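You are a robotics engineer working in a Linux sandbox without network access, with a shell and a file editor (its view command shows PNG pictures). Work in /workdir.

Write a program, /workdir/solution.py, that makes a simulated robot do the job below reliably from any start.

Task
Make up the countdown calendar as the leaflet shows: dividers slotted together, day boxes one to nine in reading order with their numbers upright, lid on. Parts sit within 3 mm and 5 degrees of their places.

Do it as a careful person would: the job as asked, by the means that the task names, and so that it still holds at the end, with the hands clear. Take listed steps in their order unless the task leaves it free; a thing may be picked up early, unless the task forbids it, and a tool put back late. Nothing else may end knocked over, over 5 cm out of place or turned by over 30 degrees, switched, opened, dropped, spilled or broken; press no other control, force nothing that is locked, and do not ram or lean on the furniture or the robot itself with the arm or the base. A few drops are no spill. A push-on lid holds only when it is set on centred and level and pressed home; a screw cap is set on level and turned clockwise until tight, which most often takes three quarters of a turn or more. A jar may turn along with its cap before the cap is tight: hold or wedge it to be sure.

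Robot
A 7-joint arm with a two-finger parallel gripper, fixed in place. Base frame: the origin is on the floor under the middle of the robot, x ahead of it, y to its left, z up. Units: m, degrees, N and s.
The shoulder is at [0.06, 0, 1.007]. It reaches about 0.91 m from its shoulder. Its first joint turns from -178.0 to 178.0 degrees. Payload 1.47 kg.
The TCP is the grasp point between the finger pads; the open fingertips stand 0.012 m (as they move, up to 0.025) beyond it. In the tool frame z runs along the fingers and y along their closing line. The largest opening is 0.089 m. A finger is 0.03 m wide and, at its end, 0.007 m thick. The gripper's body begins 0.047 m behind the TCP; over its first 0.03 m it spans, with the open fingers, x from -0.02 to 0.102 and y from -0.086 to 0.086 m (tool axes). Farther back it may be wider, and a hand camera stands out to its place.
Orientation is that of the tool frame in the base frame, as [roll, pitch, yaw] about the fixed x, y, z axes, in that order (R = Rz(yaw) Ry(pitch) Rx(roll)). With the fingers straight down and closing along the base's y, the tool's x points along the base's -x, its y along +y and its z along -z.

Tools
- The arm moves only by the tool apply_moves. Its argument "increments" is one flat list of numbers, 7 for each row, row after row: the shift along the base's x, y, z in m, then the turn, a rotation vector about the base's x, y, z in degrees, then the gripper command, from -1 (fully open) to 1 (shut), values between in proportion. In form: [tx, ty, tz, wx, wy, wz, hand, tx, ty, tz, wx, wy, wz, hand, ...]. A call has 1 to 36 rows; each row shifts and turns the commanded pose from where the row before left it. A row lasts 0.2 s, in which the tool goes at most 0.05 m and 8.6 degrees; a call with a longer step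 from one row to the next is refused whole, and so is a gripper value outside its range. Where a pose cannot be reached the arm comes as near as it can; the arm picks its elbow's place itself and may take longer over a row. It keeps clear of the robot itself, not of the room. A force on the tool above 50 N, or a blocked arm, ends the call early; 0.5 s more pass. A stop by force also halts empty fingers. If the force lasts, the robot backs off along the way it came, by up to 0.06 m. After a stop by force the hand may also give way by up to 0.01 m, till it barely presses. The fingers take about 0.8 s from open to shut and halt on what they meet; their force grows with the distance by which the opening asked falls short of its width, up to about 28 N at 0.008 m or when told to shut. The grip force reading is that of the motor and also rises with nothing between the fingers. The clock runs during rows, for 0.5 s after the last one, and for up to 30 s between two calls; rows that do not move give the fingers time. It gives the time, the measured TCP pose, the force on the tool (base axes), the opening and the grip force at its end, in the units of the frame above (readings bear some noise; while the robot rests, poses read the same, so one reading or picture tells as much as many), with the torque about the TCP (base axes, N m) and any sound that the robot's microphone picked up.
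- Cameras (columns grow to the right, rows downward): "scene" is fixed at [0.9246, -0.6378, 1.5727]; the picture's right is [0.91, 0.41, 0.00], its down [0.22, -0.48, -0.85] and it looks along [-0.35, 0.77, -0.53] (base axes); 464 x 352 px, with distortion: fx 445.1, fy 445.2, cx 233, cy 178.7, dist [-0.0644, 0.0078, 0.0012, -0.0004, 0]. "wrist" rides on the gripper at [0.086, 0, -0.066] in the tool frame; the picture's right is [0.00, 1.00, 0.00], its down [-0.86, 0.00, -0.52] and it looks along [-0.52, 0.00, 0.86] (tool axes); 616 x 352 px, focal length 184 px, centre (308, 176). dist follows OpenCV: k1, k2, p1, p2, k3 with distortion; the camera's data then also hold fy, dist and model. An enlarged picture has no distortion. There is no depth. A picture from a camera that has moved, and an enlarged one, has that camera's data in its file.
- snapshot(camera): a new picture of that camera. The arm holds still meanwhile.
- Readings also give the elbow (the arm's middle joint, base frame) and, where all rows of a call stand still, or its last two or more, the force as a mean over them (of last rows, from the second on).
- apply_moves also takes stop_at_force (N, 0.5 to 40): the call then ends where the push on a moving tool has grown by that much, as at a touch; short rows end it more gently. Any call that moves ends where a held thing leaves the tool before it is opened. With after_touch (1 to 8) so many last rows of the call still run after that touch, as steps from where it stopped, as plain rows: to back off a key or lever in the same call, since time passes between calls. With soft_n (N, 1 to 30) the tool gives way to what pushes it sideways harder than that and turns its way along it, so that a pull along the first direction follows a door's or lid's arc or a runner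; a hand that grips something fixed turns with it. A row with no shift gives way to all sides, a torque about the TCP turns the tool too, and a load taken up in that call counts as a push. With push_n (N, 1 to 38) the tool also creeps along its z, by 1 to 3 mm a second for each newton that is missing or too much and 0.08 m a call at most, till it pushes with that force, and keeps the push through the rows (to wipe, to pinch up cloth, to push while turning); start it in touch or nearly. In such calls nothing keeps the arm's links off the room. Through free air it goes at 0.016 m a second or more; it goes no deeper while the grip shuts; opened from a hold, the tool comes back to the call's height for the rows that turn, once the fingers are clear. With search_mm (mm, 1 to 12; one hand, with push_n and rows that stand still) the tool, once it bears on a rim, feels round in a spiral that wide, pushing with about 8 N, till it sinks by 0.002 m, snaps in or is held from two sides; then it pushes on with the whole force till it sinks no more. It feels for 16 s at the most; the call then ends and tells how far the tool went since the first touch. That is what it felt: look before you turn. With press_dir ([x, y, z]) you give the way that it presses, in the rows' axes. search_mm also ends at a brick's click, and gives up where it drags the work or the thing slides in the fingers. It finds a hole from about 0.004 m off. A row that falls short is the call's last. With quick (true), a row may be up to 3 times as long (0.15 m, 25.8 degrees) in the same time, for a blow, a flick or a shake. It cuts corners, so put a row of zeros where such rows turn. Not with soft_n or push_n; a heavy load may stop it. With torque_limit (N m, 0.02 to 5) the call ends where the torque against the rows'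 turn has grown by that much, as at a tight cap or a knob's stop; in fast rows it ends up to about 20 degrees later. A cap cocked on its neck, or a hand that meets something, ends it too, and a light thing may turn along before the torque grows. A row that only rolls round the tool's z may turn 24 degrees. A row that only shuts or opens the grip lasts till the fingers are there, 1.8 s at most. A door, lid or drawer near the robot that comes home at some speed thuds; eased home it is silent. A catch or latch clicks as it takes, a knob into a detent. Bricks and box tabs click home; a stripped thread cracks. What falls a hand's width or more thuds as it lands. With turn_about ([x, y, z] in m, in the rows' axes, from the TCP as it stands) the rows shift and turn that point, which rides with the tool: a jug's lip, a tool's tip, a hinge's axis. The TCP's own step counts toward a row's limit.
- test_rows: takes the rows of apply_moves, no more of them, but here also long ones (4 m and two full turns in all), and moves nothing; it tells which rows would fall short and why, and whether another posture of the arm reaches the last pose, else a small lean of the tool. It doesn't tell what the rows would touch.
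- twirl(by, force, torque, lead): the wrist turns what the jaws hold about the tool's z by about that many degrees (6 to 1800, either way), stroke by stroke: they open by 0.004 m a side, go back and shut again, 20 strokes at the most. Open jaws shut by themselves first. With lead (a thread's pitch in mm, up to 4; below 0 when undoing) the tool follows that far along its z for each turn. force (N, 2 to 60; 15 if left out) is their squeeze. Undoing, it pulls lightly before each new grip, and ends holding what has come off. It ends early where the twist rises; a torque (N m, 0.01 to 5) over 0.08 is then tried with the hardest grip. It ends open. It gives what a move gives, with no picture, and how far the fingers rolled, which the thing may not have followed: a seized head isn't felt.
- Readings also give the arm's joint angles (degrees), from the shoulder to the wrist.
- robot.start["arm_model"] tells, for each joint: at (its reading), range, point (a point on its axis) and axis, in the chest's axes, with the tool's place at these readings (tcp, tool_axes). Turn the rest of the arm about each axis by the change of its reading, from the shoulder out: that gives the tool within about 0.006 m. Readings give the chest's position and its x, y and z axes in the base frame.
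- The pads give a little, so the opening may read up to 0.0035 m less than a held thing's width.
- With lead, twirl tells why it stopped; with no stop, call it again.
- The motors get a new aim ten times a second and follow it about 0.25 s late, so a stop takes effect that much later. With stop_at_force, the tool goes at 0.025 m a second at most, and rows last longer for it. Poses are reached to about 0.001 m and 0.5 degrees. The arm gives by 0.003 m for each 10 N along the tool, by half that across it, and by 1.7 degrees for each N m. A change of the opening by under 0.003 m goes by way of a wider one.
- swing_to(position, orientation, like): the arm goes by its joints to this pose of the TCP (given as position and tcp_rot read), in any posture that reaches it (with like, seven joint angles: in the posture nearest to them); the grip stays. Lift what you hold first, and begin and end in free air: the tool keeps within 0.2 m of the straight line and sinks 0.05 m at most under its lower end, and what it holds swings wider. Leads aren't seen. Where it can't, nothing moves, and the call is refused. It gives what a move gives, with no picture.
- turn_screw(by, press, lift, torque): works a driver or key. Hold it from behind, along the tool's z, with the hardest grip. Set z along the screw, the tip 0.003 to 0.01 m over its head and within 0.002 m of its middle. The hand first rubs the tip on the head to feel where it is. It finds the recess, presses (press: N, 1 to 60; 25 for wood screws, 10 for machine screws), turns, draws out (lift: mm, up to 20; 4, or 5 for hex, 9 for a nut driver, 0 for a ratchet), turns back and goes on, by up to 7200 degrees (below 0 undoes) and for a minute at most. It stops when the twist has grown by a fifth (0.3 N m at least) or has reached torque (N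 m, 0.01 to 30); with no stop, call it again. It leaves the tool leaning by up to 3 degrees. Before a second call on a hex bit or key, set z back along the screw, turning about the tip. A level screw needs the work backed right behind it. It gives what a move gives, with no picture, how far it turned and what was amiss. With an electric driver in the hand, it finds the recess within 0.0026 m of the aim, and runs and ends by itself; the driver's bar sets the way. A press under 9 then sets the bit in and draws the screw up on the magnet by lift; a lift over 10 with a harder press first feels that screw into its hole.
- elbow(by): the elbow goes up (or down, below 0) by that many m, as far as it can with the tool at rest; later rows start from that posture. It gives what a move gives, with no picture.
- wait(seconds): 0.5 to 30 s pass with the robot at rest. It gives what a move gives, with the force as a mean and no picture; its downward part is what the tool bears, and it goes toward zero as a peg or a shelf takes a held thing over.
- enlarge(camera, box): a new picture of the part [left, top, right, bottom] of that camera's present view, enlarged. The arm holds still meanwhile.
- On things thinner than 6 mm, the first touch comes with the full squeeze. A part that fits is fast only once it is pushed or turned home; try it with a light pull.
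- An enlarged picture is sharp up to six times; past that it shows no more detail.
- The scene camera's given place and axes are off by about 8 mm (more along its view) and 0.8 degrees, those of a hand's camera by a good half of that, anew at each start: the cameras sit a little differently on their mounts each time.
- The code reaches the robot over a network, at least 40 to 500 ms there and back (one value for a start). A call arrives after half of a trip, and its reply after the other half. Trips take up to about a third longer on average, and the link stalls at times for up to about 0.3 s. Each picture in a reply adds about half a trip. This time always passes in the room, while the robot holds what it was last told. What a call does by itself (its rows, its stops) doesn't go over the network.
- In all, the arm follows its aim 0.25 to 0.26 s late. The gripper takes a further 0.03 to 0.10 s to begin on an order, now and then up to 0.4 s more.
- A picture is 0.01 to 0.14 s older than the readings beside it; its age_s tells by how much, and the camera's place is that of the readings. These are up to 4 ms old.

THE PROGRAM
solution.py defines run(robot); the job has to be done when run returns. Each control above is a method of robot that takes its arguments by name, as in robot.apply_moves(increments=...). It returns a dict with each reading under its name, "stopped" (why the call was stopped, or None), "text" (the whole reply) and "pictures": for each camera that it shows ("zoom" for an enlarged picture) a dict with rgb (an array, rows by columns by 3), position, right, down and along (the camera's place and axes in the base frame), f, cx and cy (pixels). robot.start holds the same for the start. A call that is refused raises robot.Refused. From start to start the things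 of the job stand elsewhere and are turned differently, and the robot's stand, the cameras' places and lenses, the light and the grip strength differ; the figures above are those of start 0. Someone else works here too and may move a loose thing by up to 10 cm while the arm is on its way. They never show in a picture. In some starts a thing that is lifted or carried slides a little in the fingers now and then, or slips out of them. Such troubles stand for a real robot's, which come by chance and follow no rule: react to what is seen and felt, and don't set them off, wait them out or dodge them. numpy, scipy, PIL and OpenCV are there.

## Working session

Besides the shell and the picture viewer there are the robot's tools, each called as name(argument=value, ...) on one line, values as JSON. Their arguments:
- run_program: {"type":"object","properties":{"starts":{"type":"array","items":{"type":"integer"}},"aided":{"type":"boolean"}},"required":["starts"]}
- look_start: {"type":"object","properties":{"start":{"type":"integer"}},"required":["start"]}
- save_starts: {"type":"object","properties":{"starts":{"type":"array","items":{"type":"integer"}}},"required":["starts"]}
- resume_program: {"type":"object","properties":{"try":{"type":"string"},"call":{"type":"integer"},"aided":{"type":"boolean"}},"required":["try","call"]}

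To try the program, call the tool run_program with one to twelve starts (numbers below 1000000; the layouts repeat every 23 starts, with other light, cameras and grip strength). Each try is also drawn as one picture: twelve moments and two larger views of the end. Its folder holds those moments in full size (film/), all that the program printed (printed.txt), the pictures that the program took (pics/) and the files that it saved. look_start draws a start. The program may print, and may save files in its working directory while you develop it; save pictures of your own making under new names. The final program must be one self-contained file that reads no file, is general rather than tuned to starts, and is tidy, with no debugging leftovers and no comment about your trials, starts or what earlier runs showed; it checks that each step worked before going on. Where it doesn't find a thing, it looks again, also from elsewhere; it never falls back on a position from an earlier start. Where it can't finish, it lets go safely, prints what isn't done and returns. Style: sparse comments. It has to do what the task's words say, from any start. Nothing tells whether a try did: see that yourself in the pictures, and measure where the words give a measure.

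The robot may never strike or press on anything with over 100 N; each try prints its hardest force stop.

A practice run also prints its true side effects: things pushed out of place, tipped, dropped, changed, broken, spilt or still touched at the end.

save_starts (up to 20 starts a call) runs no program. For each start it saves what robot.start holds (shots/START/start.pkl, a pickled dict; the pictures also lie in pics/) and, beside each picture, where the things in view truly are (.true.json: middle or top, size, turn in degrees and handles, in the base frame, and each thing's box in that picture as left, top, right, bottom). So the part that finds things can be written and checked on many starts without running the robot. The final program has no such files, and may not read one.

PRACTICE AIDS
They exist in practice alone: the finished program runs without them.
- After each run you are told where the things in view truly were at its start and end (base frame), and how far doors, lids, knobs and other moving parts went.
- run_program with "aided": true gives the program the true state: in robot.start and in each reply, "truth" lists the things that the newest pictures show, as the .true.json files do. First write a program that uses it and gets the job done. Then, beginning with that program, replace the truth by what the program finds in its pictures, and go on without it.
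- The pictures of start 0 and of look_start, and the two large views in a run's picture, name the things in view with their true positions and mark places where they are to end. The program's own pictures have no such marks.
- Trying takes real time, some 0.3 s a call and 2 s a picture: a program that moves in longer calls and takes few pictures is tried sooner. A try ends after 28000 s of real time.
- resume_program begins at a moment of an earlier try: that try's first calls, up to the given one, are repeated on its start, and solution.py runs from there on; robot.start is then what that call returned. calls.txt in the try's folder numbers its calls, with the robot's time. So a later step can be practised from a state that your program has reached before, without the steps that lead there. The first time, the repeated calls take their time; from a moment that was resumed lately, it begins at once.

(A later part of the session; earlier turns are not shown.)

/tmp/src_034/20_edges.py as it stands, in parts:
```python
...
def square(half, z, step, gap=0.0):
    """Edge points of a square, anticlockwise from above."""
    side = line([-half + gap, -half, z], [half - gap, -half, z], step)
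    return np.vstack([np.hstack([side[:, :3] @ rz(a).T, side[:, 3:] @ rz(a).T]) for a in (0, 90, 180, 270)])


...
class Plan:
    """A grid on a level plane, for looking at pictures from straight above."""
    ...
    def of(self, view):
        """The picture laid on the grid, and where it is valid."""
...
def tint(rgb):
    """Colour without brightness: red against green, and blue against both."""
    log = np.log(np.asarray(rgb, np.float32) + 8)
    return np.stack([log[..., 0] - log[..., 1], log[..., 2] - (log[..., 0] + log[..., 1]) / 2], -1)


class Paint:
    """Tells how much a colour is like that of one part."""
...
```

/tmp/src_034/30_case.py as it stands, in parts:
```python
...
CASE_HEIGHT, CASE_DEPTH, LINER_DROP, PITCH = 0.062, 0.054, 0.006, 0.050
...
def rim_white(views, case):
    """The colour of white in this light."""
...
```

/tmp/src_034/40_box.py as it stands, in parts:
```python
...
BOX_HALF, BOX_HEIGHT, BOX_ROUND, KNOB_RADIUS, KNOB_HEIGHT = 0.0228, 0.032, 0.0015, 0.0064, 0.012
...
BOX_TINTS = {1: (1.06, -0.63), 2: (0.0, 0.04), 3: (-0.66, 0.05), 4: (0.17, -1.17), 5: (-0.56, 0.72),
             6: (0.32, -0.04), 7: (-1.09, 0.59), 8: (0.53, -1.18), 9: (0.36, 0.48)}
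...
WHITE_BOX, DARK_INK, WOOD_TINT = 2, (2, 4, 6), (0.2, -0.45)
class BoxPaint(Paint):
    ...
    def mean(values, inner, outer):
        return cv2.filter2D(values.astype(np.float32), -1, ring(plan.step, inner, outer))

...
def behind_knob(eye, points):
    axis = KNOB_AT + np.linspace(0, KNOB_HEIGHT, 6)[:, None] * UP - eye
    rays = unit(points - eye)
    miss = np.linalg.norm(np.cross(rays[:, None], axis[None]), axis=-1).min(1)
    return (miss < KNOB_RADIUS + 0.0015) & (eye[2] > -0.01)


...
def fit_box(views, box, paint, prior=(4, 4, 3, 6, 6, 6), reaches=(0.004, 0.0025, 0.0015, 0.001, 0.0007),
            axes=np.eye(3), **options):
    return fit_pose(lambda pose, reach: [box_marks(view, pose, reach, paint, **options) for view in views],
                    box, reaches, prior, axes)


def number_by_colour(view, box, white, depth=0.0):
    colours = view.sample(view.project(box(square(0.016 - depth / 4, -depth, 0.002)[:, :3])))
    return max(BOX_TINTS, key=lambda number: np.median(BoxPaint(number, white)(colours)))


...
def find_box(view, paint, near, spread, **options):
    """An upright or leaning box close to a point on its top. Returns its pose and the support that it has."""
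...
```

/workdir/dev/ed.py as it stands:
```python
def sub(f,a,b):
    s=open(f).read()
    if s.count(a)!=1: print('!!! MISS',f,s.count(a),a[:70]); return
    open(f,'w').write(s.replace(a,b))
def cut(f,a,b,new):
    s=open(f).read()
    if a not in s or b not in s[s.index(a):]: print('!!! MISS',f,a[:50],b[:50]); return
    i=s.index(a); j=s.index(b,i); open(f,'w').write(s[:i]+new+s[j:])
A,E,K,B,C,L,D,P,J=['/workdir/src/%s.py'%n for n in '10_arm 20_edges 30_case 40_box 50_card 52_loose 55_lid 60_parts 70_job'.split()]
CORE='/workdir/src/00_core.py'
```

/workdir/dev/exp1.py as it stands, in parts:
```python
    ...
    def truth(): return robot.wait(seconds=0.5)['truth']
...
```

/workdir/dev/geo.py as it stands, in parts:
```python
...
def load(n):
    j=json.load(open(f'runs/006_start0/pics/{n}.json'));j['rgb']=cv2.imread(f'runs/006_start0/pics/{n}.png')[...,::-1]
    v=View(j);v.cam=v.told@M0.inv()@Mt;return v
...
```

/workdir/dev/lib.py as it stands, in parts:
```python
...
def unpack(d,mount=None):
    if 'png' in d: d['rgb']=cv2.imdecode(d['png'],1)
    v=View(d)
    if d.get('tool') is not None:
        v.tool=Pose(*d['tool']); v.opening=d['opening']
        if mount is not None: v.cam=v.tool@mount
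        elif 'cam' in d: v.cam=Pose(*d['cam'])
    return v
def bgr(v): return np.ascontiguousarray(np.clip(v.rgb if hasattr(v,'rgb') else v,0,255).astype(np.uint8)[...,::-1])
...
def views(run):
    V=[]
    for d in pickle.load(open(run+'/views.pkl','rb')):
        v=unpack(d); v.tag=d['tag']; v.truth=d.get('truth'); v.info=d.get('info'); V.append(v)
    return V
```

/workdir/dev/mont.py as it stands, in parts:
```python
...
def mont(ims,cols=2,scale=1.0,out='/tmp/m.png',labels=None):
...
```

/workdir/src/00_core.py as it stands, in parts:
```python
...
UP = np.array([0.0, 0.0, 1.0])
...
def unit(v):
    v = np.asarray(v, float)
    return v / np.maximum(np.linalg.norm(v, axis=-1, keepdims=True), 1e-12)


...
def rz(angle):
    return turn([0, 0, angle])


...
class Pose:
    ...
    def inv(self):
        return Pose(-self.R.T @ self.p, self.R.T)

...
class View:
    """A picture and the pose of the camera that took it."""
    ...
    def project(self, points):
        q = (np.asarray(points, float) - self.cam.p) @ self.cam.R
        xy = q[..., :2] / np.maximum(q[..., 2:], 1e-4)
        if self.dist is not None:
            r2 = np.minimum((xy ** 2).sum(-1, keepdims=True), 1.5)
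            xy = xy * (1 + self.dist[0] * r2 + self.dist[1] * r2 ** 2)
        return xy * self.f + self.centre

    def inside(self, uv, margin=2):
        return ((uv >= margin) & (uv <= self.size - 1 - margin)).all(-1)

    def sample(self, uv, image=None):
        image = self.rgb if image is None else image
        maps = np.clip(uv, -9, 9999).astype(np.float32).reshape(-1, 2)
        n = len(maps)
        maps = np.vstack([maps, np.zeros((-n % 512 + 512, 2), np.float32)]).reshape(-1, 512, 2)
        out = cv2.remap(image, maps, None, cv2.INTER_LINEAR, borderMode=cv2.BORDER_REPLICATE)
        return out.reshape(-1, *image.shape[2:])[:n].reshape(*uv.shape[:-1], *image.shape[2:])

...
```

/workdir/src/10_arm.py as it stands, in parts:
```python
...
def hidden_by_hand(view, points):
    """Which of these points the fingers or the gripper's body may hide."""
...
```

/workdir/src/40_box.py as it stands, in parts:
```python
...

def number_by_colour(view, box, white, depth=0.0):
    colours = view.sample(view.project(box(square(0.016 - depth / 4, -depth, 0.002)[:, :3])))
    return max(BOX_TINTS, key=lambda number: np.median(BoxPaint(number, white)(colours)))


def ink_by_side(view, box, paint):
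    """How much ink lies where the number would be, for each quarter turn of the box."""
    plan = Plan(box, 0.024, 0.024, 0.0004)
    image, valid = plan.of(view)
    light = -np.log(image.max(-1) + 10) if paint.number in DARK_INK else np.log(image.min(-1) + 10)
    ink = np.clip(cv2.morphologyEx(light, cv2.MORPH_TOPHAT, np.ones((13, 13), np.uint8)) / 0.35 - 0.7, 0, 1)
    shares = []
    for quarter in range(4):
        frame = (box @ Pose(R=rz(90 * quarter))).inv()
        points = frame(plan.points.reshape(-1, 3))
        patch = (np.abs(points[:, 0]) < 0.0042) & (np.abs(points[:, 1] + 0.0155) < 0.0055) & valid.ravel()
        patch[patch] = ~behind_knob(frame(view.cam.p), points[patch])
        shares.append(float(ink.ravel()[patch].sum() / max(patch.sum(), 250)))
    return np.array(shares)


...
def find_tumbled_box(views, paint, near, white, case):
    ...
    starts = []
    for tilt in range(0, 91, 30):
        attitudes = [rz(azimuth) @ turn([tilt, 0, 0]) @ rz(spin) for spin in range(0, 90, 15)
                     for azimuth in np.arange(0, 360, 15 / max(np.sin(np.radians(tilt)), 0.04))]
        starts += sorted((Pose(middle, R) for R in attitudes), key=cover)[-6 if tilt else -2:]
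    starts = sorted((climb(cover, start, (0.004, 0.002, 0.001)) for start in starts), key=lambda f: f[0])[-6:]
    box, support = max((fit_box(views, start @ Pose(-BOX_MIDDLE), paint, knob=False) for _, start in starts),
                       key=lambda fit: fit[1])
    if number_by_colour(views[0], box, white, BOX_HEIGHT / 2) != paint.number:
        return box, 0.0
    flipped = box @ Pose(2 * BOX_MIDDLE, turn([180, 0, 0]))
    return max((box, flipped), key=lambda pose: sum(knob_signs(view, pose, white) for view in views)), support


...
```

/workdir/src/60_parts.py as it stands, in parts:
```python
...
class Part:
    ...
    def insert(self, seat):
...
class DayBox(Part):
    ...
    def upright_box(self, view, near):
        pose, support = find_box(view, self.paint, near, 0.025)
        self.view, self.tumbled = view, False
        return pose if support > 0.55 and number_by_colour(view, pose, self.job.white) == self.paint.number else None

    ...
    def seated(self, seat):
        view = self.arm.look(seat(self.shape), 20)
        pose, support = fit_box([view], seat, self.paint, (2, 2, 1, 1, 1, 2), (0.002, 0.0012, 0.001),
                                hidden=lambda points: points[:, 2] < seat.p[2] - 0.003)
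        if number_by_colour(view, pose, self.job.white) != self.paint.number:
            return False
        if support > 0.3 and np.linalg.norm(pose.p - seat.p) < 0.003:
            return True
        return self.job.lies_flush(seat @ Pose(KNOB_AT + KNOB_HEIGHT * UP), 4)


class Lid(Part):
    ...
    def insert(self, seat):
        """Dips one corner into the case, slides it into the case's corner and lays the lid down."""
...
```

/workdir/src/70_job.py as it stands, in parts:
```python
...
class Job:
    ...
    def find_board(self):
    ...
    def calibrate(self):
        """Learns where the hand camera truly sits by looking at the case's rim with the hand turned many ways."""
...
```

```bash
cd /workdir; for s in 134 126; do ls runs/054_start$s/pics/*.png | sed 's/.*\///; s/.png//' | sort -n | sed -n 14,62p | tr '\n' ' '; echo; done; cat runs/054_start134/pics/010_zoom.json; cat dev/mont.py; cat dev/v.py; sed -n 1,50p dev/harness.py
```

```text
030_zoom 033_zoom 040_zoom 056_wrist 082_zoom 087_zoom 101_wrist 125_zoom 129_zoom 142_wrist 166_zoom 170_zoom 184_wrist 210_zoom 215_zoom 228_wrist 229_zoom 246_zoom 248_zoom 251_zoom 254_zoom 256_zoom 258_zoom 260_zoom 262_zoom 264_zoom 267_wrist 269_wrist 271_wrist 273_zoom 275_zoom 277_zoom 279_zoom 282_zoom 284_zoom 287_zoom 289_zoom 291_zoom 293_zoom 296_zoom 298_zoom 300_zoom 302_zoom 304_zoom 306_zoom 308_zoom 310_zoom 314_zoom 316_zoom 
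031_zoom 033_zoom 036_zoom 040_zoom 044_zoom 047_zoom 049_zoom 052_zoom 054_zoom 058_zoom 060_zoom 081_wrist 107_zoom 113_zoom 116_zoom 119_zoom 121_zoom 123_zoom 126_zoom 128_zoom 130_zoom 133_zoom 138_zoom 151_wrist 174_zoom 179_zoom 192_wrist 215_zoom 219_zoom 232_wrist 255_zoom 259_zoom 271_wrist 272_zoom 288_zoom 290_zoom 295_zoom 309_wrist 310_zoom 326_zoom 328_zoom 330_zoom 332_zoom 334_zoom 336_wrist 338_wrist 340_wrist 343_zoom 346_zoom 
{"position": [0.4128, 0.4334, 1.0341], "right": [0.7762, -0.6304, -0.0032], "down": [-0.5397, -0.6672, 0.5134], "along": [-0.3258, -0.3969, -0.8581], "f": 340.2, "cx": 305.2, "cy": 325.6, "age_s": 0.039}import sys,cv2,numpy as np
def mont(ims,cols=2,scale=1.0,out='/tmp/m.png',labels=None):
    ims=[cv2.resize(i,None,fx=scale,fy=scale,interpolation=cv2.INTER_CUBIC if scale>1 else cv2.INTER_AREA) if scale!=1 else i.copy() for i in ims]
    ims=[cv2.cvtColor(i,cv2.COLOR_GRAY2BGR) if i.ndim==2 else i for i in ims]
    h=max(i.shape[0] for i in ims);w=max(i.shape[1] for i in ims)
    rows=(len(ims)+cols-1)//cols
    M=np.zeros((rows*h,cols*w,3),np.uint8)
    for k,i in enumerate(ims):
        if labels: cv2.putText(i,str(labels[k]),(2,12),0,0.42,(0,255,255),1)
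        M[k//cols*h:k//cols*h+i.shape[0],k%cols*w:k%cols*w+i.shape[1]]=i
    cv2.imwrite(out,M)
if __name__=='__main__':
    out,cols,scale=sys.argv[1],int(sys.argv[2]),float(sys.argv[3])
    mont([cv2.imread(f) for f in sys.argv[4:]],cols,scale,out,[f.split('/')[-1][:-4] for f in sys.argv[4:]])
import sys; sys.path.insert(0,'/workdir/dev')
from lib import *
ims=[];lab=[]
for a in sys.argv[2:]:
    r,ks=a.split(':'); V=views('/workdir/runs/'+r.replace('_','_start'))
    for k in ks.split(','): ims.append(bgr(V[int(k)])); lab.append(r+' V'+k)
mont(ims,3,float(sys.argv[1]),labels=lab)


import pickle,time,traceback
_DATA=[];_OUT=None;_CTX=['start'];_JOB=[None];_TRUTH=[None]
def _f(x):
    if isinstance(x,Pose): return 'P(%.1f %.1f %.1f y%.1f t%.1f)'%(*x.p*1e3,x.yaw if x.R[2,2]>0 else hand_angles(x)[0],min(x.tilt,180-x.tilt))
    if isinstance(x,np.ndarray): return '['+' '.join('%.1f'%v for v in x.ravel()[:8]*1e3)+']'
    if isinstance(x,(float,np.floating)): return '%.3g'%x
    if isinstance(x,(tuple,list)): return '('+' '.join(_f(v) for v in x)+')'
    if isinstance(x,View): return 'V%d'%getattr(x,'n',-1)
    if isinstance(x,Part): return x.name
    return str(x)
def _log(*a): print(*[_f(x) for x in a],file=_OUT,flush=True)
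def _near(p,name):
    T=[t for t in (_TRUTH[0] or []) if t['name'].split()[-1]==name]
    if not T: return None
    return min(T,key=lambda t:np.linalg.norm(np.array(t['centre'])-p))
def _vs(part,pose):
    if pose is None or not _TRUTH[0]: return ''
    name,dz,per={'Divider':('divider',-.017,180),'DayBox':('box',-.0098,360),'Lid':('lid',.0095,90)}[type(part).__name__]
    c=pose([0,0,dz]); t=_near(c,name)
    return 'no truth' if t is None else 'ERR %s yaw %.1f tilt %.1f/%s'%(_f(c-np.array(t['centre'])),wrap(pose.yaw-t['yaw'],per),pose.tilt,t['tilt'])
def _wrap(cls,name,show=None):
    f=getattr(cls,name)
    def g(self,*a,**k):
        _CTX.append(name); t0=time.process_time()
        try: r=f(self,*a,**k)
        except Exception as e:
            if not getattr(e,'seen',0): _log(' '*len(_CTX)+name,'RAISED',repr(e)[:200],'' if isinstance(e,(Setback,Trouble)) else traceback.format_exc()); e.seen=1
            raise
        finally: _CTX.pop()
        if show:
            s=show(self,r,*a)
            if s is not None: _log(' '*len(_CTX)+name,*s,*(['cpu%.0f'%(time.process_time()-t0)] if time.process_time()-t0>8 else []))
        return r
    setattr(cls,name,g)
class _Spy:
    def __init__(s,r): s._r=r; s.start=r.start; s.n=0; s.Refused=r.Refused
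    def __getattr__(s,n):
        f=getattr(s._r,n)
        def g(**k):
            try: r=f(**k); s.n+=1
            except s.Refused as e: _log('   refused',n,str(e)[:200]); raise
            if r.get('truth') is not None and n in('snapshot','enlarge'): _TRUTH[0]=r['truth']
            st=r.get('stopped')
            if st and 'changed by as much' not in st: _log('   !!',s.n,st[:200],'open',r.get('opening'))
            for line in r['text'].split('\n'):
                if any(w in line for w in('sound','heard','click','thud','crack')): _log('   ~~',s.n,line[:150])
            return r
        return g
```

```bash
cd /workdir; A=runs/054_start134/pics; B=runs/054_start126/pics; python3 dev/mont.py /tmp/m.png 3 0.7 $A/002_wrist.png $A/005_wrist.png $A/007_wrist.png $A/246_zoom.png $A/248_zoom.png $A/256_zoom.png $A/258_zoom.png $A/273_zoom.png $A/282_zoom.png $B/290_zoom.png $B/310_zoom.png $B/326_zoom.png
```

```text
(no output)
```

View /tmp/m.png

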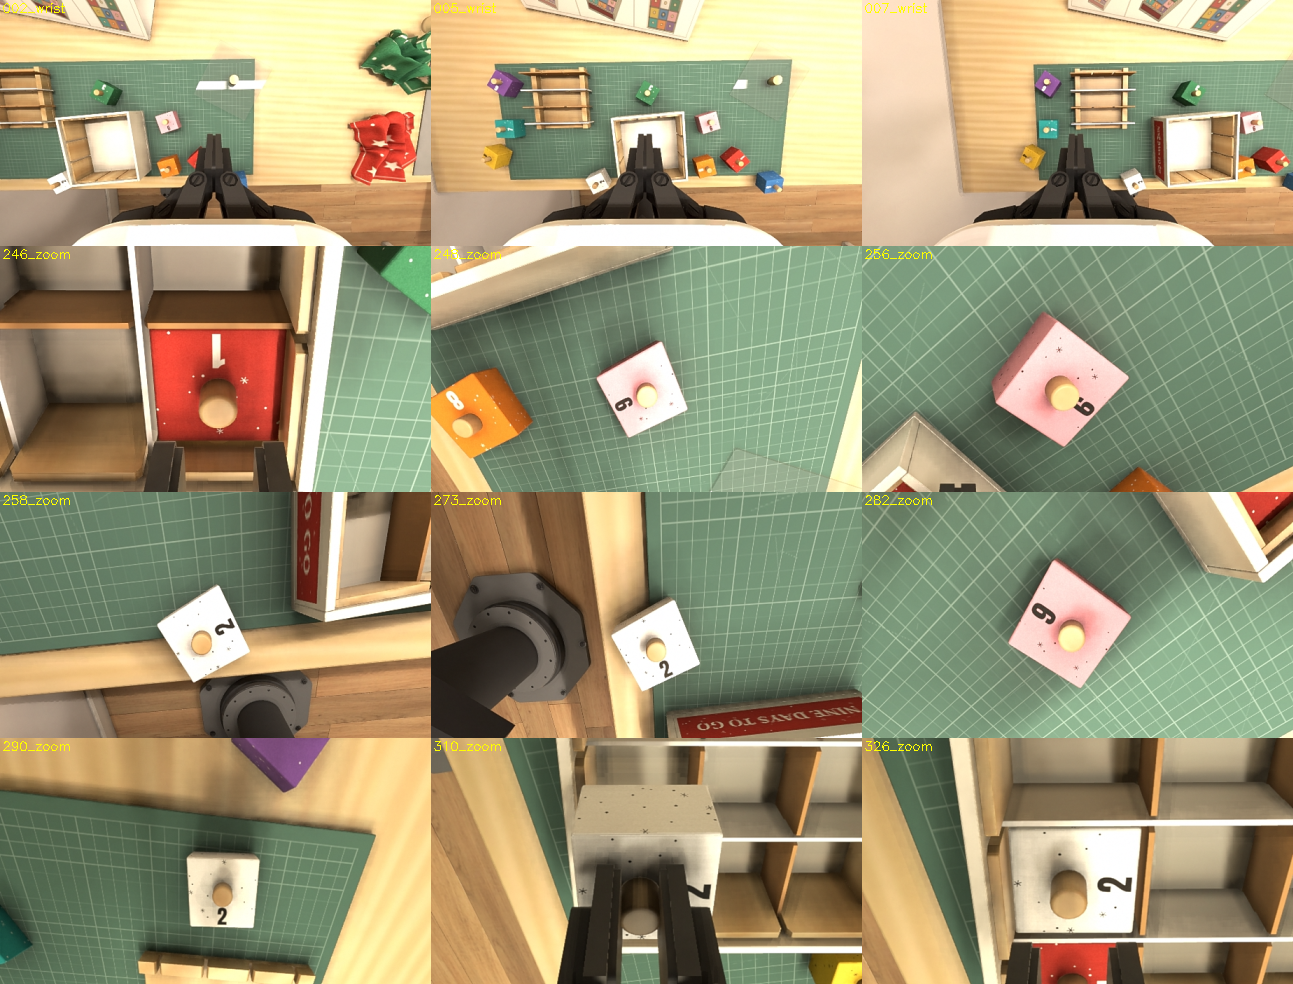

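```bash
cd /workdir; cat >> dev/lib.py <<'E'
def pic(run,name):
    d=json.load(open(f'/workdir/runs/{run}/pics/{name}.json')); d['rgb']=cv2.imread(f'/workdir/runs/{run}/pics/{name}.png')[...,::-1]
    v=View(d); v.tool=v.told@Pose([0.086,0,-0.066],np.column_stack([[0,1,0],unit(np.array([-.857,0,-.515])),unit(np.array([-.515,0,.857]))])).inv(); v.opening=0.0; v.name=name
    return v
E
cat > /tmp/t.py <<'E'
import sys; sys.path.insert(0,'/workdir/dev')
from lib import *
def white_of(run,c):
    names=sorted((f.split('/')[-1][:-4] for f in glob.glob(f'/workdir/runs/{run}/pics/*.png')),key=lambda n:int(n.split('_')[0]))
    V=[pic(run,n) for n in names[5:11]+names[2:5]]
    m,case,e=calibrate(V,V[0].tool.inv()@V[0].cam,Pose([*c[:2],0.81],rz(c[2])))
    return rim_white(V[:6],case),m
for run,c,L in (('054_start134',(.38,.391,-131),[('258_zoom',2,(.211,.422,.78)),('273_zoom',2,(.211,.422,.78)),('248_zoom',2,(.528,.327,.78)),('248_zoom',6,(.528,.327,.78))]),('054_start126',(.332,.397,126),[('326_zoom',2,(.29,.366,.788))])):
    w,m=white_of(run,c); print(run,w)
    for n,k,p in L:
        v=pic(run,n); v.cam=v.tool@m; b,s=find_box(v,BoxPaint(k,w),np.array(p),0.025)
        col=v.sample(v.project(b(square(0.016,0,0.002)[:,:3])))
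        print(n,k,b.p*1e3,round(b.yaw),round(b.tilt),'%.2f'%s,number_by_colour(v,b,w),np.median(col,0),[round(float(np.median(BoxPaint(q,w)(col))),3) for q in (2,6)])
L={}
for d in sorted(glob.glob('/workdir/runs/0[3-5]*')):
    fs=sorted(glob.glob(d+'/pics/00[1-9]_wrist.png'))
    if len(fs)<2: continue
    im=cv2.imread(fs[1]).astype(float); g=(im[...,1]>im[...,2]*1.15)&(im[...,1]>im[...,0])
    L[int(d.split('start')[1].split('_')[0])]=np.median(im[g][:,1])
print(len(L),sorted((int(v),k) for k,v in L.items())[-14:],np.percentile(list(L.values()),[0,5,25,50,75,95]),L[126])
E
python3 /tmp/t.py; for d in runs/0[0-3]*; do [ -f $d/views.pkl ] && grep -q "day box 9" $d/log.txt 2>/dev/null && echo -n "${d#runs/} "; done; grep -n "Paint(" src/*.py
```

```text
054_start134 [ 0.02 -0.16]
258_zoom 2 [210.88 421.65 780.37] 69 1 0.94 6 [254.75 254.84 254.42] [0.615, 0.998]
273_zoom 2 [210.64 421.63 780.64] 69 0 0.82 6 [254.84 254.78 254.63] [0.614, 0.998]
248_zoom 2 [526.33 325.34 779.34] -28 7 0.80 6 [254.49 243.99 237.88] [0.829, 1.0]
248_zoom 6 [526.86 326.09 780.24] -28 1 0.89 6 [254.32 243.87 237.82] [0.782, 1.0]
054_start126 [ 0.   -0.17]
326_zoom 2 [290.77 366.72 787.38] 126 1 0.61 6 [254.05 247.78 213.84] [0.717, 0.848]
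48 [(105, 121), (107, 84), (110, 80), (111, 82), (111, 122), (111, 128), (112, 75), (113, 88), (115, 76), (118, 114), (126, 70), (128, 87), (128, 126), (147, 134)] [ 71.    77.    84.    93.5  107.75 127.3 ] 128.0
015_start0 015_start1 015_start11 015_start12 015_start16 015_start17 015_start18 015_start19 015_start21 015_start22 015_start8 019_start10 019_start12 019_start13 019_start18 019_start27 019_start8 021_start11 021_start27 022_start11 027_start46 027_start47 027_start48 027_start49 027_start50 027_start51 027_start53 027_start54 027_start55 032_start56 032_start57 032_start58 032_start59 032_start60 032_start61 032_start62 032_start63 032_start64 032_start66 032_start67 src/40_box.py:12:class BoxPaint(Paint):
src/40_box.py:15:        self.number, self.wood = number, Paint(white + WOOD_TINT, 0.25)
src/40_box.py:113:    return max(BOX_TINTS, key=lambda number: np.median(BoxPaint(number, white)(colours)))
src/40_box.py:219:    return float(np.mean(np.minimum(apart, 0.5) * Paint(white + WOOD_TINT, 0.4)(knob))) - 0.1
src/50_card.py:11:    return Paint(white + CARD_TINTS[kind], tolerance)
src/55_lid.py:20:    light = np.log(top[..., 0] + 10) * Paint(white + KNOB_TINT, 0.3)(top) ** 0.1
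src/55_lid.py:108:            wood = cv2.filter2D(Paint(white + KNOB_TINT, 0.35)(image), -1, ring(step, 0, 0.009))
src/60_parts.py:321:        self.paint, self.name = BoxPaint(number, job.white), f"day box {number}"
src/60_parts.py:357:        job, paint = self.job, BoxPaint(self.paint.number, self.job.white, 0.91)
src/70_job.py:234:            (score, point), = spot_box(views, BoxPaint(number, self.white), plan, 1)
src/70_job.py:423:        paint = Paint(np.median(colours[colours[:, 0] - self.white[0] < -0.15], 0), 0.2)
```

```bash
cd /workdir; sed -n 50,88p dev/harness.py; grep -E "locate|seated" runs/032_start56/log.txt | sed -n 9,14p; python3 - <<'E'
import sys; sys.path.insert(0,'/workdir/dev')
from lib import *
V=views('/workdir/runs/032_start56'); print([(i,v.tag) for i,v in enumerate(V)][22:40]); print(V[30].info.keys(), V[30].truth and V[30].truth[0])
E
nproc
```

```text
        return g
_look=Arm.look
def _look2(self,*a,**k):
    v=_look(self,*a,**k); v.n=len(_DATA); j=_JOB[0]
    ok,buf=cv2.imencode('.png',v.rgb.astype(np.uint8))
    _DATA.append(dict(tag='/'.join(_CTX[1:]),png=buf,f=v.f[0],cx=v.centre[0]+.5,cy=v.centre[1]+.5,position=v.told.p,right=v.told.R[:,0],down=v.told.R[:,1],along=v.told.R[:,2],cam=(v.cam.p,v.cam.R),truth=_TRUTH[0],tool=(v.tool.p,v.tool.R),opening=v.opening,
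        info=dict(call=self.robot.n,part=_PART[0],white=j.white,case=j.case and (j.case.p,j.case.R),board=j.board and (j.board.p,j.board.R),held=j.held and (j.held.p,j.held.R))))
    return v
Arm.look=_look2
_PART=[None];_GO_ON=True
_inst=Job.install
def _inst2(self,part,*a):
    _PART[0]=part.name; _log('==',part.name,'call',self.robot.n,'view',len(_DATA),'t',self.arm.reading['clock'])
    r=_inst(self,part,*a)
    if not r: _log('XX FAILED',part.name)
    return r
Job.install=_inst2
_SUP=[]
_fp=fit_pose
def fit_pose(*a,**k):
    r=_fp(*a,**k); _SUP.append(r[1]); return r
def _sup(n): return 'sup '+' '.join('%.2f'%s for s in _SUP[-n:])+' V%d'%(len(_DATA)-1)
_ls=label_share
def label_share(*a):
    r=_ls(*a); _log('  label',r); return r
_wrap(Job,'calibrate',lambda s,r:(s.case,'mount',s.arm.mount.p,'white',s.white,'board',s.board))
_wrap(Job,'find_label',lambda s,r:(s.case,))
_wrap(Job,'find_case',lambda s,r:(s.case,))
_wrap(Job,'look_over',lambda s,r:('V%d'%(len(_DATA)-1),))
_wrap(Job,'find_rack',lambda s,r,e:(r,''.join((k or '-')[0] for k in s.racked)))
_wrap(Divider,'measure',lambda s,r,g,*a:(_vs(s,r),'moved',r and (r@CARD_MIDDLE).p-(g@CARD_MIDDLE).p,_sup(1)))
_wrap(Divider,'search',lambda s,r,*g:None if r else ('nothing','V%d'%(len(_DATA)-1)))
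_wrap(Job,'choose_grasp',lambda s,r,part,pose:('none',) if r is None else (r.cost,r.tool,r.width*1e3,*(['tumbled slant %.0f roll %.0f'%(slant(-(pose@r.tool).R[:,2]),s.arm.roll(pose@r.tool))] if part.tumbled else [])))
_wrap(Divider,'fell_home',lambda s,r,f:(r,))
_wrap(Job,'attempt')
_wrap(Job,'pick',lambda s,r,*a:(s.held.inv(),'open',s.arm.opening*1e3))
_wrap(Job,'sight');_wrap(Job,'make_up');_wrap(Job,'prepare')
_wrap(Lid,'level_lid',lambda s,r,n:None if r else ('none',_sup(2)))
_wrap(Lid,'any_lid',lambda s,r,n:(r,_vs(s,r),s.tumbled,_sup(1)))
   locate P(407.1 96.2 779.2 y-132.0 t0.1) ERR [0.1 0.2 -0.6] yaw 0.0 tilt 0.1/0 sup 0.96 V22
  seated True ERR [-1.2 1.0 -0.9] yaw 0.3 tilt 0.0/0 sup 0.80 V26
   locate P(30.7 748.8 771.2 y-132.8 t0.0) ERR [-0.3 -0.2 -0.6] yaw 0.2 tilt 0.0/0 sup 0.74 V27
   locate P(315.1 465.5 780.4 y-69.8 t0.5) ERR [0.1 0.5 0.6] yaw 0.2 tilt 0.5/0 sup 0.83 V39 cpu14
  seated True ERR [-0.5 0.4 -0.7] yaw 0.1 tilt 0.0/0 sup 0.82 V43
   locate P(525.7 400.0 778.1 y1.3 t0.0) ERR [-0.3 0.0 -1.7] yaw 0.3 tilt 0.0/0 sup 0.52 V44
[(22, 'make_up/pick/locate'), (23, 'make_up/pick/confirm'), (24, 'make_up/sight'), (25, 'make_up/sight/in_hand'), (26, 'make_up/seated'), (27, 'make_up/pick/locate'), (28, 'make_up/pick/confirm'), (29, 'make_up/pick/locate'), (30, 'make_up/pick/locate'), (31, 'make_up/pick/locate'), (32, 'make_up/pick/locate'), (33, 'make_up/pick/locate/look_over'), (34, 'make_up/pick/locate/look_over'), (35, 'make_up/pick/locate/look_over'), (36, 'make_up/pick/locate'), (37, 'make_up/pick/locate'), (38, 'make_up/pick/locate'), (39, 'make_up/pick/locate')]
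dict_keys(['call', 'part', 'white', 'case', 'board', 'held']) {'name': 'calendar case', 'centre': [0.373, 0.333, 0.779], 'size': [0.166, 0.166, 0.062], 'yaw': -53.0, 'tilt': 0, 'foot_top_z': [0.748, 0.81]}
2
```

```bash
cd /workdir; cat > dev/mk_pale.py <<'E'
import sys; sys.path.insert(0,'/workdir/dev')
from lib import *
def truth(s):
    d=json.load(open(f'/workdir/shots/{s%23}/pics/000_scene.true.json')); return [v for v in d.values() if isinstance(v,list) and v and isinstance(v[0],dict) and 'centre' in v[0]][0]
def pack(v): return dict(png=cv2.imencode('.png',v.rgb.astype(np.uint8))[1],f=v.f[0],cx=v.centre[0]+.5,cy=v.centre[1]+.5,position=v.told.p,right=v.told.R[:,0],down=v.told.R[:,1],along=v.told.R[:,2],cam=(v.cam.p,v.cam.R),tool=(v.tool.p,v.tool.R),opening=v.opening)
out=[]
for d in sorted(glob.glob('/workdir/runs/034*')+glob.glob('/workdir/runs/05[34]*')):
    run=d.split('/')[-1]; s=int(run.split('start')[1]); T=truth(s)
    c=[t for t in T if t['name']=='calendar case'][0]; B=[t for t in T if t['name']=='day box']
    if len(B)!=9: print('skip',run,len(B)); continue
    names=sorted((f.split('/')[-1][:-4] for f in glob.glob(d+'/pics/*.png')),key=lambda n:int(n.split('_')[0]))
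    V=[pic(run,n) for n in names[5:11]+names[2:5]]
    m,case,e=calibrate(V,V[0].tool.inv()@V[0].cam,Pose([*c['centre'][:2],0.81],rz(c['yaw'])))
    w=rim_white(V[:6],case); board,_=find_board(V[6:],0.748,np.array([.06,0,1.007]))
    R=dict(run=run,white=w,case=(case.p,case.R),board=(board.p,board.R),over=[pack(v) for v in V[6:]],items=[],boxes=[np.array(b['centre'])+[0,0,.01] for b in B])
    J={n:json.load(open(f'{d}/pics/{n}.json')) for n in names[11:] if 'zoom' in n}
    for k in range(1,10):
        cell=np.array([(k-1)%3-1,1-(k-1)//3,0]); seat=case(PITCH*cell+(BOX_HEIGHT-CASE_DEPTH)*UP)
        for kind,p,yaw in (('loc',R['boxes'][k-1],B[k-1]['yaw']),('seat',seat,c['yaw'])):
            hits=[]
            for n,j in J.items():
                q=np.array([j[a] for a in('right','down','along')])@(p-j['position']); uv=q[:2]/q[2]*j['f']+[j['cx'],j['cy']]
                if np.linalg.norm(uv-[308,176])<45 and j['f']>450: hits.append(n)
            if hits:
                v=pic(run,hits[0] if kind=='loc' else hits[min(1,len(hits)-1)]); v.cam=v.tool@m; v.opening=0.017*(kind=='seat')
                R['items'].append((k,kind,v.name,p,yaw,pack(v)))
    print(run,'%.2f'%e,w,len(R['items']),flush=True); out.append(R)
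pickle.dump(out,open('/workdir/dev/pale.pkl','wb'))
E
time python3 dev/mk_pale.py | tr '\n' ';'
cat > /tmp/t.py <<'E'
import sys; sys.path.insert(0,'/workdir/dev')
from lib import *
ims={}
for R in pickle.load(open('/workdir/dev/pale.pkl','rb')):
    for k,kind,name,p,yaw,d in R['items']:
        if k in(2,6):
            v=unpack(d); b,s=fit_box([v],Pose(p,rz(yaw)),BoxPaint(k,R['white']),(2,2,1,3,3,2),(0.003,0.002,0.0012,0.001),**(dict(hidden=lambda q:q[:,2]<p[2]-0.003) if kind=='seat' else {}))
            im,_=Plan(b,0.024,0.024,0.0006).of(v); ims.setdefault((k,kind),[]).append(bgr(im[::-1]))
mont(sum((ims[k][-32:]+[np.zeros((9,9,3),np.uint8)]*(32-len(ims[k][-32:])) for k in sorted(ims)),[]),16)
E
python3 /tmp/t.py
```

```text
Traceback (most recent call last):
  File "/workdir/dev/mk_pale.py", line 13, in <module>
    m,case,e=calibrate(V,V[0].tool.inv()@V[0].cam,Pose([*c['centre'][:2],0.81],rz(c['yaw'])))
                         ~^^^
IndexError: list index out of range

real	0m0.360s
user	0m0.522s
sys	0m0.044s
Traceback (most recent call last):
  File "/tmp/t.py", line 4, in <module>
    for R in pickle.load(open('/workdir/dev/pale.pkl','rb')):
                         ~~~~^^^^^^^^^^^^^^^^^^^^^^^^^^^^^^
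FileNotFoundError: [Errno 2] No such file or directory: '/workdir/dev/pale.pkl'
```

View /tmp/m.png

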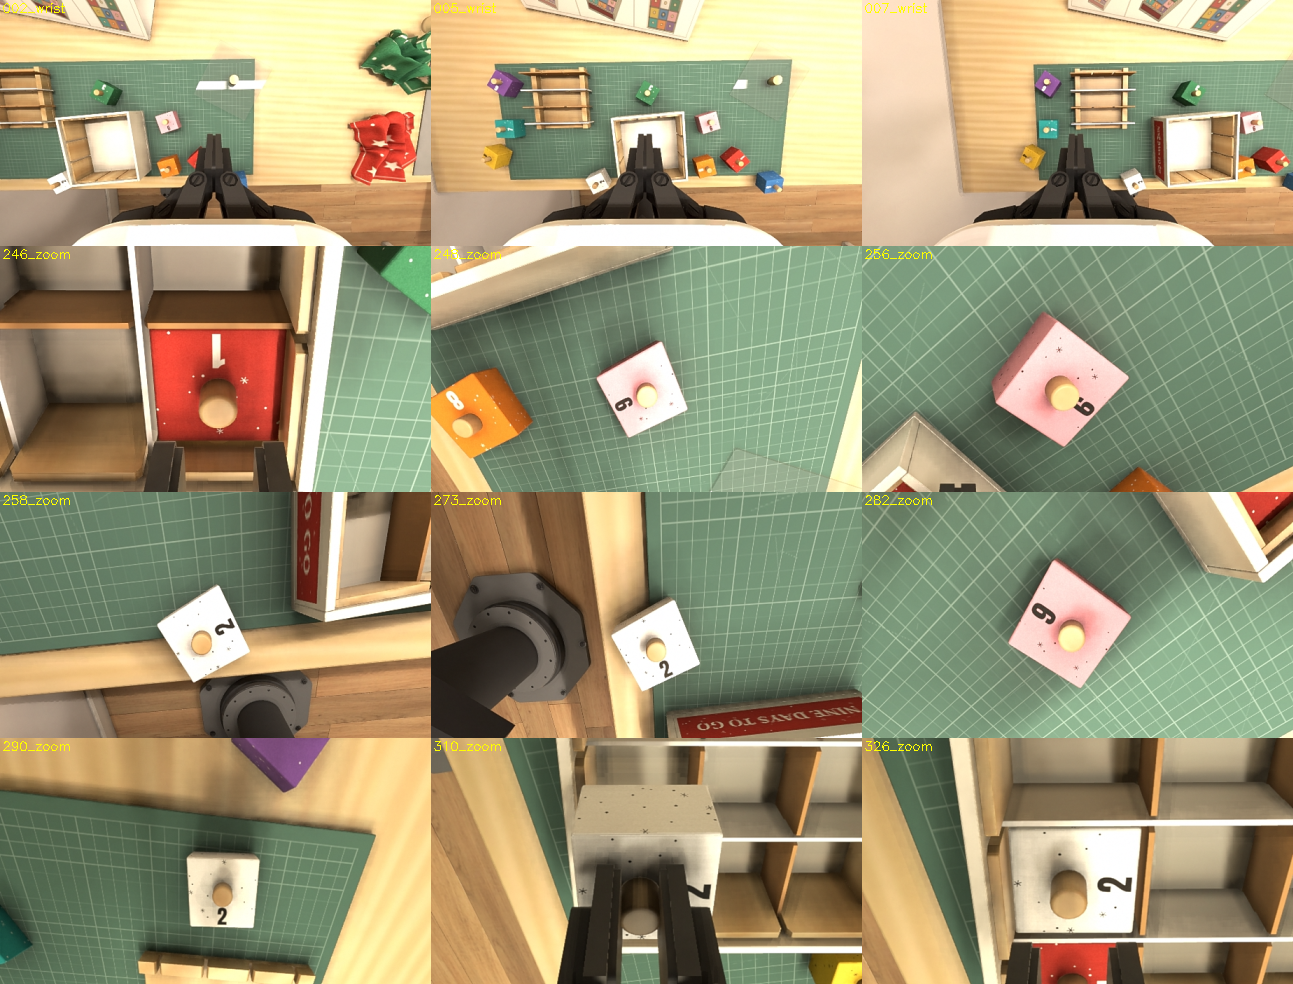

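```bash
cd /workdir; sed -i "s/^    V=\[pic(run,n) for n in names\[5:11\]/    if len(names)<20: continue\n&/" dev/mk_pale.py; time python3 dev/mk_pale.py | tr '\n' ';'; python3 /tmp/t.py
```

```text
skip 034_start102 8;053_start112 0.12 [ 0.07 -0.15] 8;053_start113 0.14 [ 0.04 -0.15] 14;053_start114 0.13 [ 0.01 -0.13] 18;053_start115 0.15 [ 0.09 -0.23] 18;skip 053_start116 8;053_start117 0.13 [ 0.06 -0.18] 13;053_start118 0.14 [ 0.04 -0.12] 18;053_start119 0.10 [ 0.06 -0.13] 5;053_start120 0.19 [ 0.02 -0.13] 10;053_start121 0.16 [ 0.04 -0.14] 16;053_start122 0.13 [ 0.09 -0.25] 16;053_start124 0.12 [-0.02 -0.09] 1;054_start123 0.12 [-0.01 -0.06] 4;skip 054_start125 8;054_start126 0.20 [ 0.   -0.17] 18;054_start127 0.10 [ 0.08 -0.2 ] 18;054_start128 0.12 [ 0.07 -0.16] 18;054_start129 0.12 [ 0.05 -0.13] 13;054_start130 0.16 [ 0.06 -0.11] 18;054_start131 0.12 [ 0.03 -0.14] 1;054_start132 0.13 [ 0.01 -0.08] 18;054_start133 0.13 [ 0.06 -0.1 ] 18;054_start134 0.15 [ 0.02 -0.16] 4;
real	0m40.027s
user	0m38.235s
sys	0m0.467s
```

View /tmp/m.png

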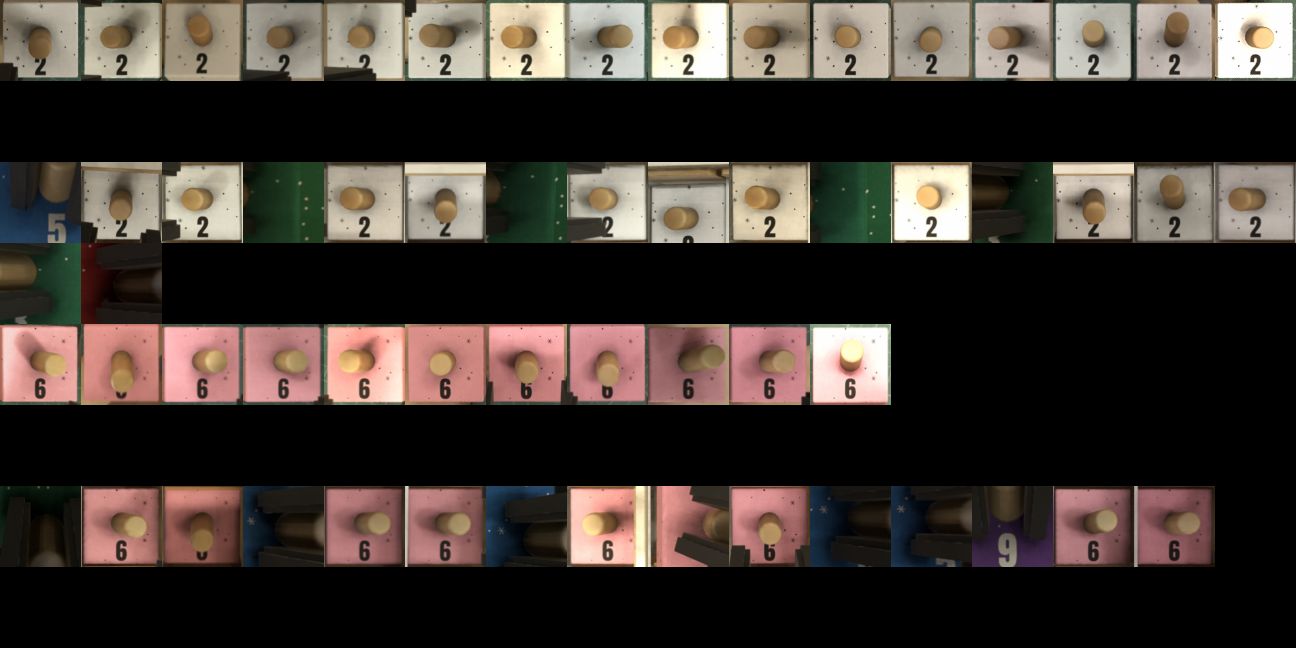

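```bash
cd /workdir; cat > /tmp/e.py <<'E'
exec(open('/workdir/dev/ed.py').read())
sub(B,'''Paint(white + WOOD_TINT, 0.25)
''','''Paint(white + WOOD_TINT, 0.25)

    def __call__(self, rgb):
        """White loses the light's colour where the picture is bleached."""
        like = super().__call__(rgb)
        return np.maximum(like, (rgb > [248, 248, 225]).all(-1)) if self.number == WHITE_BOX else like
''')
cut(B,'def number_by_colour','def ink_by_side','''def number_by_colour(views, box, white, depth=0.0):
    """Every part that shows counts, since bright light leaves only the shaded ones to tell pink from white."""
    points = np.mgrid[-0.02:0.021:0.002, -0.02:0.021:0.002, 0:1].reshape(3, -1).T - depth * UP
    colours = []
    for view in views:
        shown = ~hidden_by_hand(view, box(points)) & ~behind_knob(box.inv()(view.cam.p), points)
        colours.append(view.sample(view.project(box(points)))[shown])
    return max(BOX_TINTS, key=lambda number: BoxPaint(number, white)(np.vstack(colours)).sum())


''')
sub(B,'number_by_colour(views[0], box','number_by_colour(views, box')
sub(P,'support > 0.55 and number_by_colour(view, pose','support > 0.55 and number_by_colour([view], pose')
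sub(P,'if number_by_colour(view, pose','if number_by_colour([view], pose')
E
python3 /tmp/e.py; cat > dev/t_pale.py <<'E'
import sys; sys.path.insert(0,'/workdir/dev')
from lib import *
from collections import Counter
import copy
def gained(v,g):
    w=copy.copy(v); w.rgb=np.clip(v.rgb*g,0,255).astype(np.float32); return w
def level(v):
    im=v.rgb; g=(im[...,1]>im[...,0]*1.15)&(im[...,1]>im[...,2]); return np.median(im[g][:,1])
def old(view,box,white):
    colours=view.sample(view.project(box(square(0.016,0,0.002)[:,:3])))
    return max(BOX_TINTS,key=lambda n:np.median(Paint.__call__(BoxPaint(n,white),colours)))
RUNS=[d for d in sorted(glob.glob('/workdir/runs/027*')+glob.glob('/workdir/runs/032*')+glob.glob('/workdir/runs/019*')) if os.path.exists(d+'/views.pkl')]
if __name__=='__main__':
  N=Counter();bad=Counter();bad0=Counter()
  for d in RUNS:
    V=views(d); L=level(V[1])
    for i,v in enumerate(V):
        part=v.info.get('part') or ''
        if not part.startswith('day box') or not v.truth: continue
        k=int(part[-1]); w=v.info['white']
        kind='seat' if v.tag.endswith('seated') else 'loc' if v.tag.endswith('locate') and i+1<len(V) and V[i+1].tag.endswith('confirm') else None
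        if not kind: continue
        T=[t for t in v.truth if t['name']=='day box' and t['tilt']<20]
        if not T: continue
        t=min(T,key=lambda t:np.linalg.norm(v.project(np.array(t['centre']))-v.size/2))
        b=Pose(np.array(t['centre'])+[0,0,0.0098],rz(t['yaw']))
        if old(v,b,w)!=k and number_by_colour([v],b,w)!=k: continue
        for target in (55,0,130,150,175,200):
            g=gained(v,target/L) if target else v; N[target]+=1
            n=number_by_colour([g],b,w); o=old(g,b,w)
            if n!=k: bad[target,kind,k,n]+=1
            if o!=k: bad0[target,kind,k,o]+=1
  print(N); print('new',sorted(bad.items())); print('old',sorted(bad0.items()))
E
time python3 dev/t_pale.py
```

```text
Counter({55: 485, 0: 485, 130: 485, 150: 485, 175: 485, 200: 485})
new [((130, 'loc', 8, 4), 4), ((150, 'loc', 4, 8), 2), ((150, 'loc', 8, 4), 8), ((175, 'loc', 4, 8), 8), ((175, 'loc', 6, 2), 2), ((175, 'loc', 8, 4), 14), ((175, 'seat', 8, 4), 3), ((200, 'loc', 4, 8), 13), ((200, 'loc', 6, 2), 5), ((200, 'loc', 8, 4), 13), ((200, 'seat', 4, 8), 4), ((200, 'seat', 8, 4), 8)]
old [((55, 'loc', 8, 4), 1), ((130, 'loc', 2, 6), 11), ((130, 'loc', 8, 4), 5), ((130, 'seat', 2, 6), 7), ((150, 'loc', 2, 6), 19), ((150, 'loc', 4, 8), 2), ((150, 'loc', 8, 4), 12), ((150, 'seat', 2, 6), 14), ((175, 'loc', 2, 6), 26), ((175, 'loc', 4, 8), 8), ((175, 'loc', 6, 2), 3), ((175, 'loc', 8, 4), 17), ((175, 'seat', 2, 6), 21), ((175, 'seat', 4, 8), 1), ((175, 'seat', 8, 4), 6), ((200, 'loc', 2, 6), 27), ((200, 'loc', 4, 8), 14), ((200, 'loc', 6, 2), 3), ((200, 'loc', 8, 4), 16), ((200, 'seat', 2, 6), 22), ((200, 'seat', 4, 8), 3), ((200, 'seat', 8, 4), 10)]
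real	0m21.027s
user	0m18.468s
sys	0m0.819s
```

```bash
cd /workdir; cat > /tmp/t.py <<'E'
import sys; sys.path.insert(0,'/workdir/dev')
from t_pale import *
def tops(v,b):
    points=np.mgrid[-0.02:0.021:0.002,-0.02:0.021:0.002,0:1].reshape(3,-1).T
    return v.sample(v.project(b(points)))[~hidden_by_hand(v,b(points))&~behind_knob(b.inv()(v.cam.p),points)]
D=[]
for d in RUNS:
    V=views(d); L=level(V[1])
    for i,v in enumerate(V):
        part=v.info.get('part') or ''
        if not part.startswith('day box') or not v.truth: continue
        k=int(part[-1]); w=v.info['white']
        kind='seat' if v.tag.endswith('seated') else 'loc' if v.tag.endswith('locate') and i+1<len(V) and V[i+1].tag.endswith('confirm') else None
        T=[t for t in v.truth if t['name']=='day box' and t['tilt']<20]
        if not kind or not T: continue
        t=min(T,key=lambda t:np.linalg.norm(v.project(np.array(t['centre']))-v.size/2))
        b=Pose(np.array(t['centre'])+[0,0,0.0098],rz(t['yaw']))
        if number_by_colour([v],b,w)!=k: continue
        D.append((d.split('/')[-1],i,kind,k,w,L,tops(v,b),(b.p,b.R)))
pickle.dump(D,open('/tmp/tops.pkl','wb'))
for r,i,kind,k,w,L,c,_ in D:
    g=np.clip(c*150/L,0,255); sc={n:BoxPaint(n,w)(g).mean() for n in BOX_TINTS}
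    if k in(4,8) and max(sc,key=sc.get)!=k: print(r,i,k,L,np.median(c,0).round(),np.median(tint(c),0)-w,np.median(g,0).round(),'%.2f %.2f'%(sc[4],sc[8]),'unclipped %.2f'%(g.max(1)<248).mean())
for R in pickle.load(open('/workdir/dev/pale.pkl','rb')):
    if R['run'][-3:] in('134','126'):
        run=R['run']; w=R['white']
        names=sorted((f.split('/')[-1][:-4] for f in glob.glob(f'/workdir/runs/{run}/pics/*zoom.png')),key=lambda n:int(n.split('_')[0]))
        for k in (4,8,1):
            p=R['boxes'][k-1]; n=0
            for name in names:
                v=pic(run,name)
                if v.inside(v.project(p),70) and v.f[0]>350 and n<5:
                    c=tops(v,Pose(p)); n+=1
                    if len(c)>200: print('real',run,name,k,np.median(c,0).round(),np.median(tint(c),0)-w,['%.2f'%BoxPaint(q,w)(c).mean() for q in(4,8,1)])
E
python3 /tmp/t.py
```

```text
019_start12 79 8 91.0 [214. 114.  33.] [ 0.54 -1.21] [255. 188.  54.] 0.77 0.75 unclipped 0.01
019_start13 62 8 77.0 [213. 112.  32.] [ 0.56 -1.24] [255. 218.  62.] 0.87 0.68 unclipped 0.00
019_start27 65 8 78.0 [221. 119.  36.] [ 0.56 -1.23] [255. 229.  68.] 0.91 0.77 unclipped 0.00
027_start49 57 8 77.0 [185. 101.  26.] [ 0.53 -1.25] [255. 197.  50.] 0.73 0.50 unclipped 0.03
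027_start50 56 4 81.0 [205. 167.  47.] [ 0.18 -1.15] [255. 255.  86.] 0.82 0.85 unclipped 0.03
027_start50 76 8 81.0 [211. 119.  38.] [ 0.53 -1.18] [255. 220.  70.] 0.90 0.88 unclipped 0.00
027_start53 57 8 71.0 [196. 103.  28.] [ 0.54 -1.24] [255. 218.  59.] 0.84 0.61 unclipped 0.00
032_start57 68 4 80.0 [225. 173.  50.] [ 0.17 -1.13] [255. 255.  93.] 0.68 0.69 unclipped 0.03
032_start57 88 8 80.0 [208. 108.  34.] [ 0.54 -1.18] [255. 203.  64.] 0.87 0.85 unclipped 0.00
032_start59 57 8 69.0 [192. 100.  29.] [ 0.54 -1.2 ] [255. 217.  64.] 0.89 0.77 unclipped 0.00
real 054_start126 582_zoom 4 [254. 201.  53.] [ 0.2  -1.18] ['0.78', '0.42', '0.01']
real 054_start126 639_zoom 4 [254. 233.  64.] [ 0.06 -1.09] ['0.75', '0.48', '0.01']
real 054_start126 645_zoom 4 [254. 225.  61.] [ 0.09 -1.11] ['0.72', '0.45', '0.01']
real 054_start126 750_zoom 4 [254. 239.  78.] [ 0.02 -0.87] ['0.66', '0.62', '0.01']
real 054_start126 755_zoom 4 [254. 217.  72.] [ 0.02 -0.86] ['0.56', '0.54', '0.01']
real 054_start126 893_zoom 8 [254. 172.  53.] [ 0.35 -1.04] ['0.38', '0.79', '0.03']
real 054_start126 899_zoom 8 [254. 159.  47.] [ 0.44 -1.17] ['0.29', '0.78', '0.02']
real 054_start126 255_zoom 1 [244.  76.  55.] [ 1.09 -0.66] ['0.00', '0.01', '0.88']
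real 054_start126 259_zoom 1 [234.  73.  53.] [ 1.1  -0.67] ['0.00', '0.01', '0.89']
real 054_start126 1100_zoom 1 [199. 188. 141.] [-0.   -0.18] ['0.00', '0.01', '0.03']
real 054_start134 779_zoom 4 [180. 132.  42.] [ 0.27 -1.18] ['0.52', '0.27', '0.01']
real 054_start134 783_zoom 4 [217. 161.  48.] [ 0.26 -1.18] ['0.61', '0.34', '0.01']
real 054_start134 336_zoom 8 [253. 156.  52.] [ 0.41 -1.07] ['0.19', '0.64', '0.02']
real 054_start134 591_zoom 8 [254. 177.  60.] [ 0.3  -1.03] ['0.49', '0.69', '0.02']
real 054_start134 942_zoom 8 [254. 146.  51.] [ 0.41 -1.09] ['0.17', '0.62', '0.02']
real 054_start134 947_zoom 8 [253. 144.  49.] [ 0.47 -1.13] ['0.15', '0.69', '0.02']
real 054_start134 1103_zoom 8 [123. 153. 123.] [-0.22  0.06] ['0.00', '0.00', '0.00']
real 054_start134 210_zoom 1 [252.  84.  64.] [ 1.03 -0.6 ] ['0.00', '0.01', '0.66']
real 054_start134 215_zoom 1 [240.  77.  59.] [ 1.08 -0.62] ['0.00', '0.01', '0.82']
```

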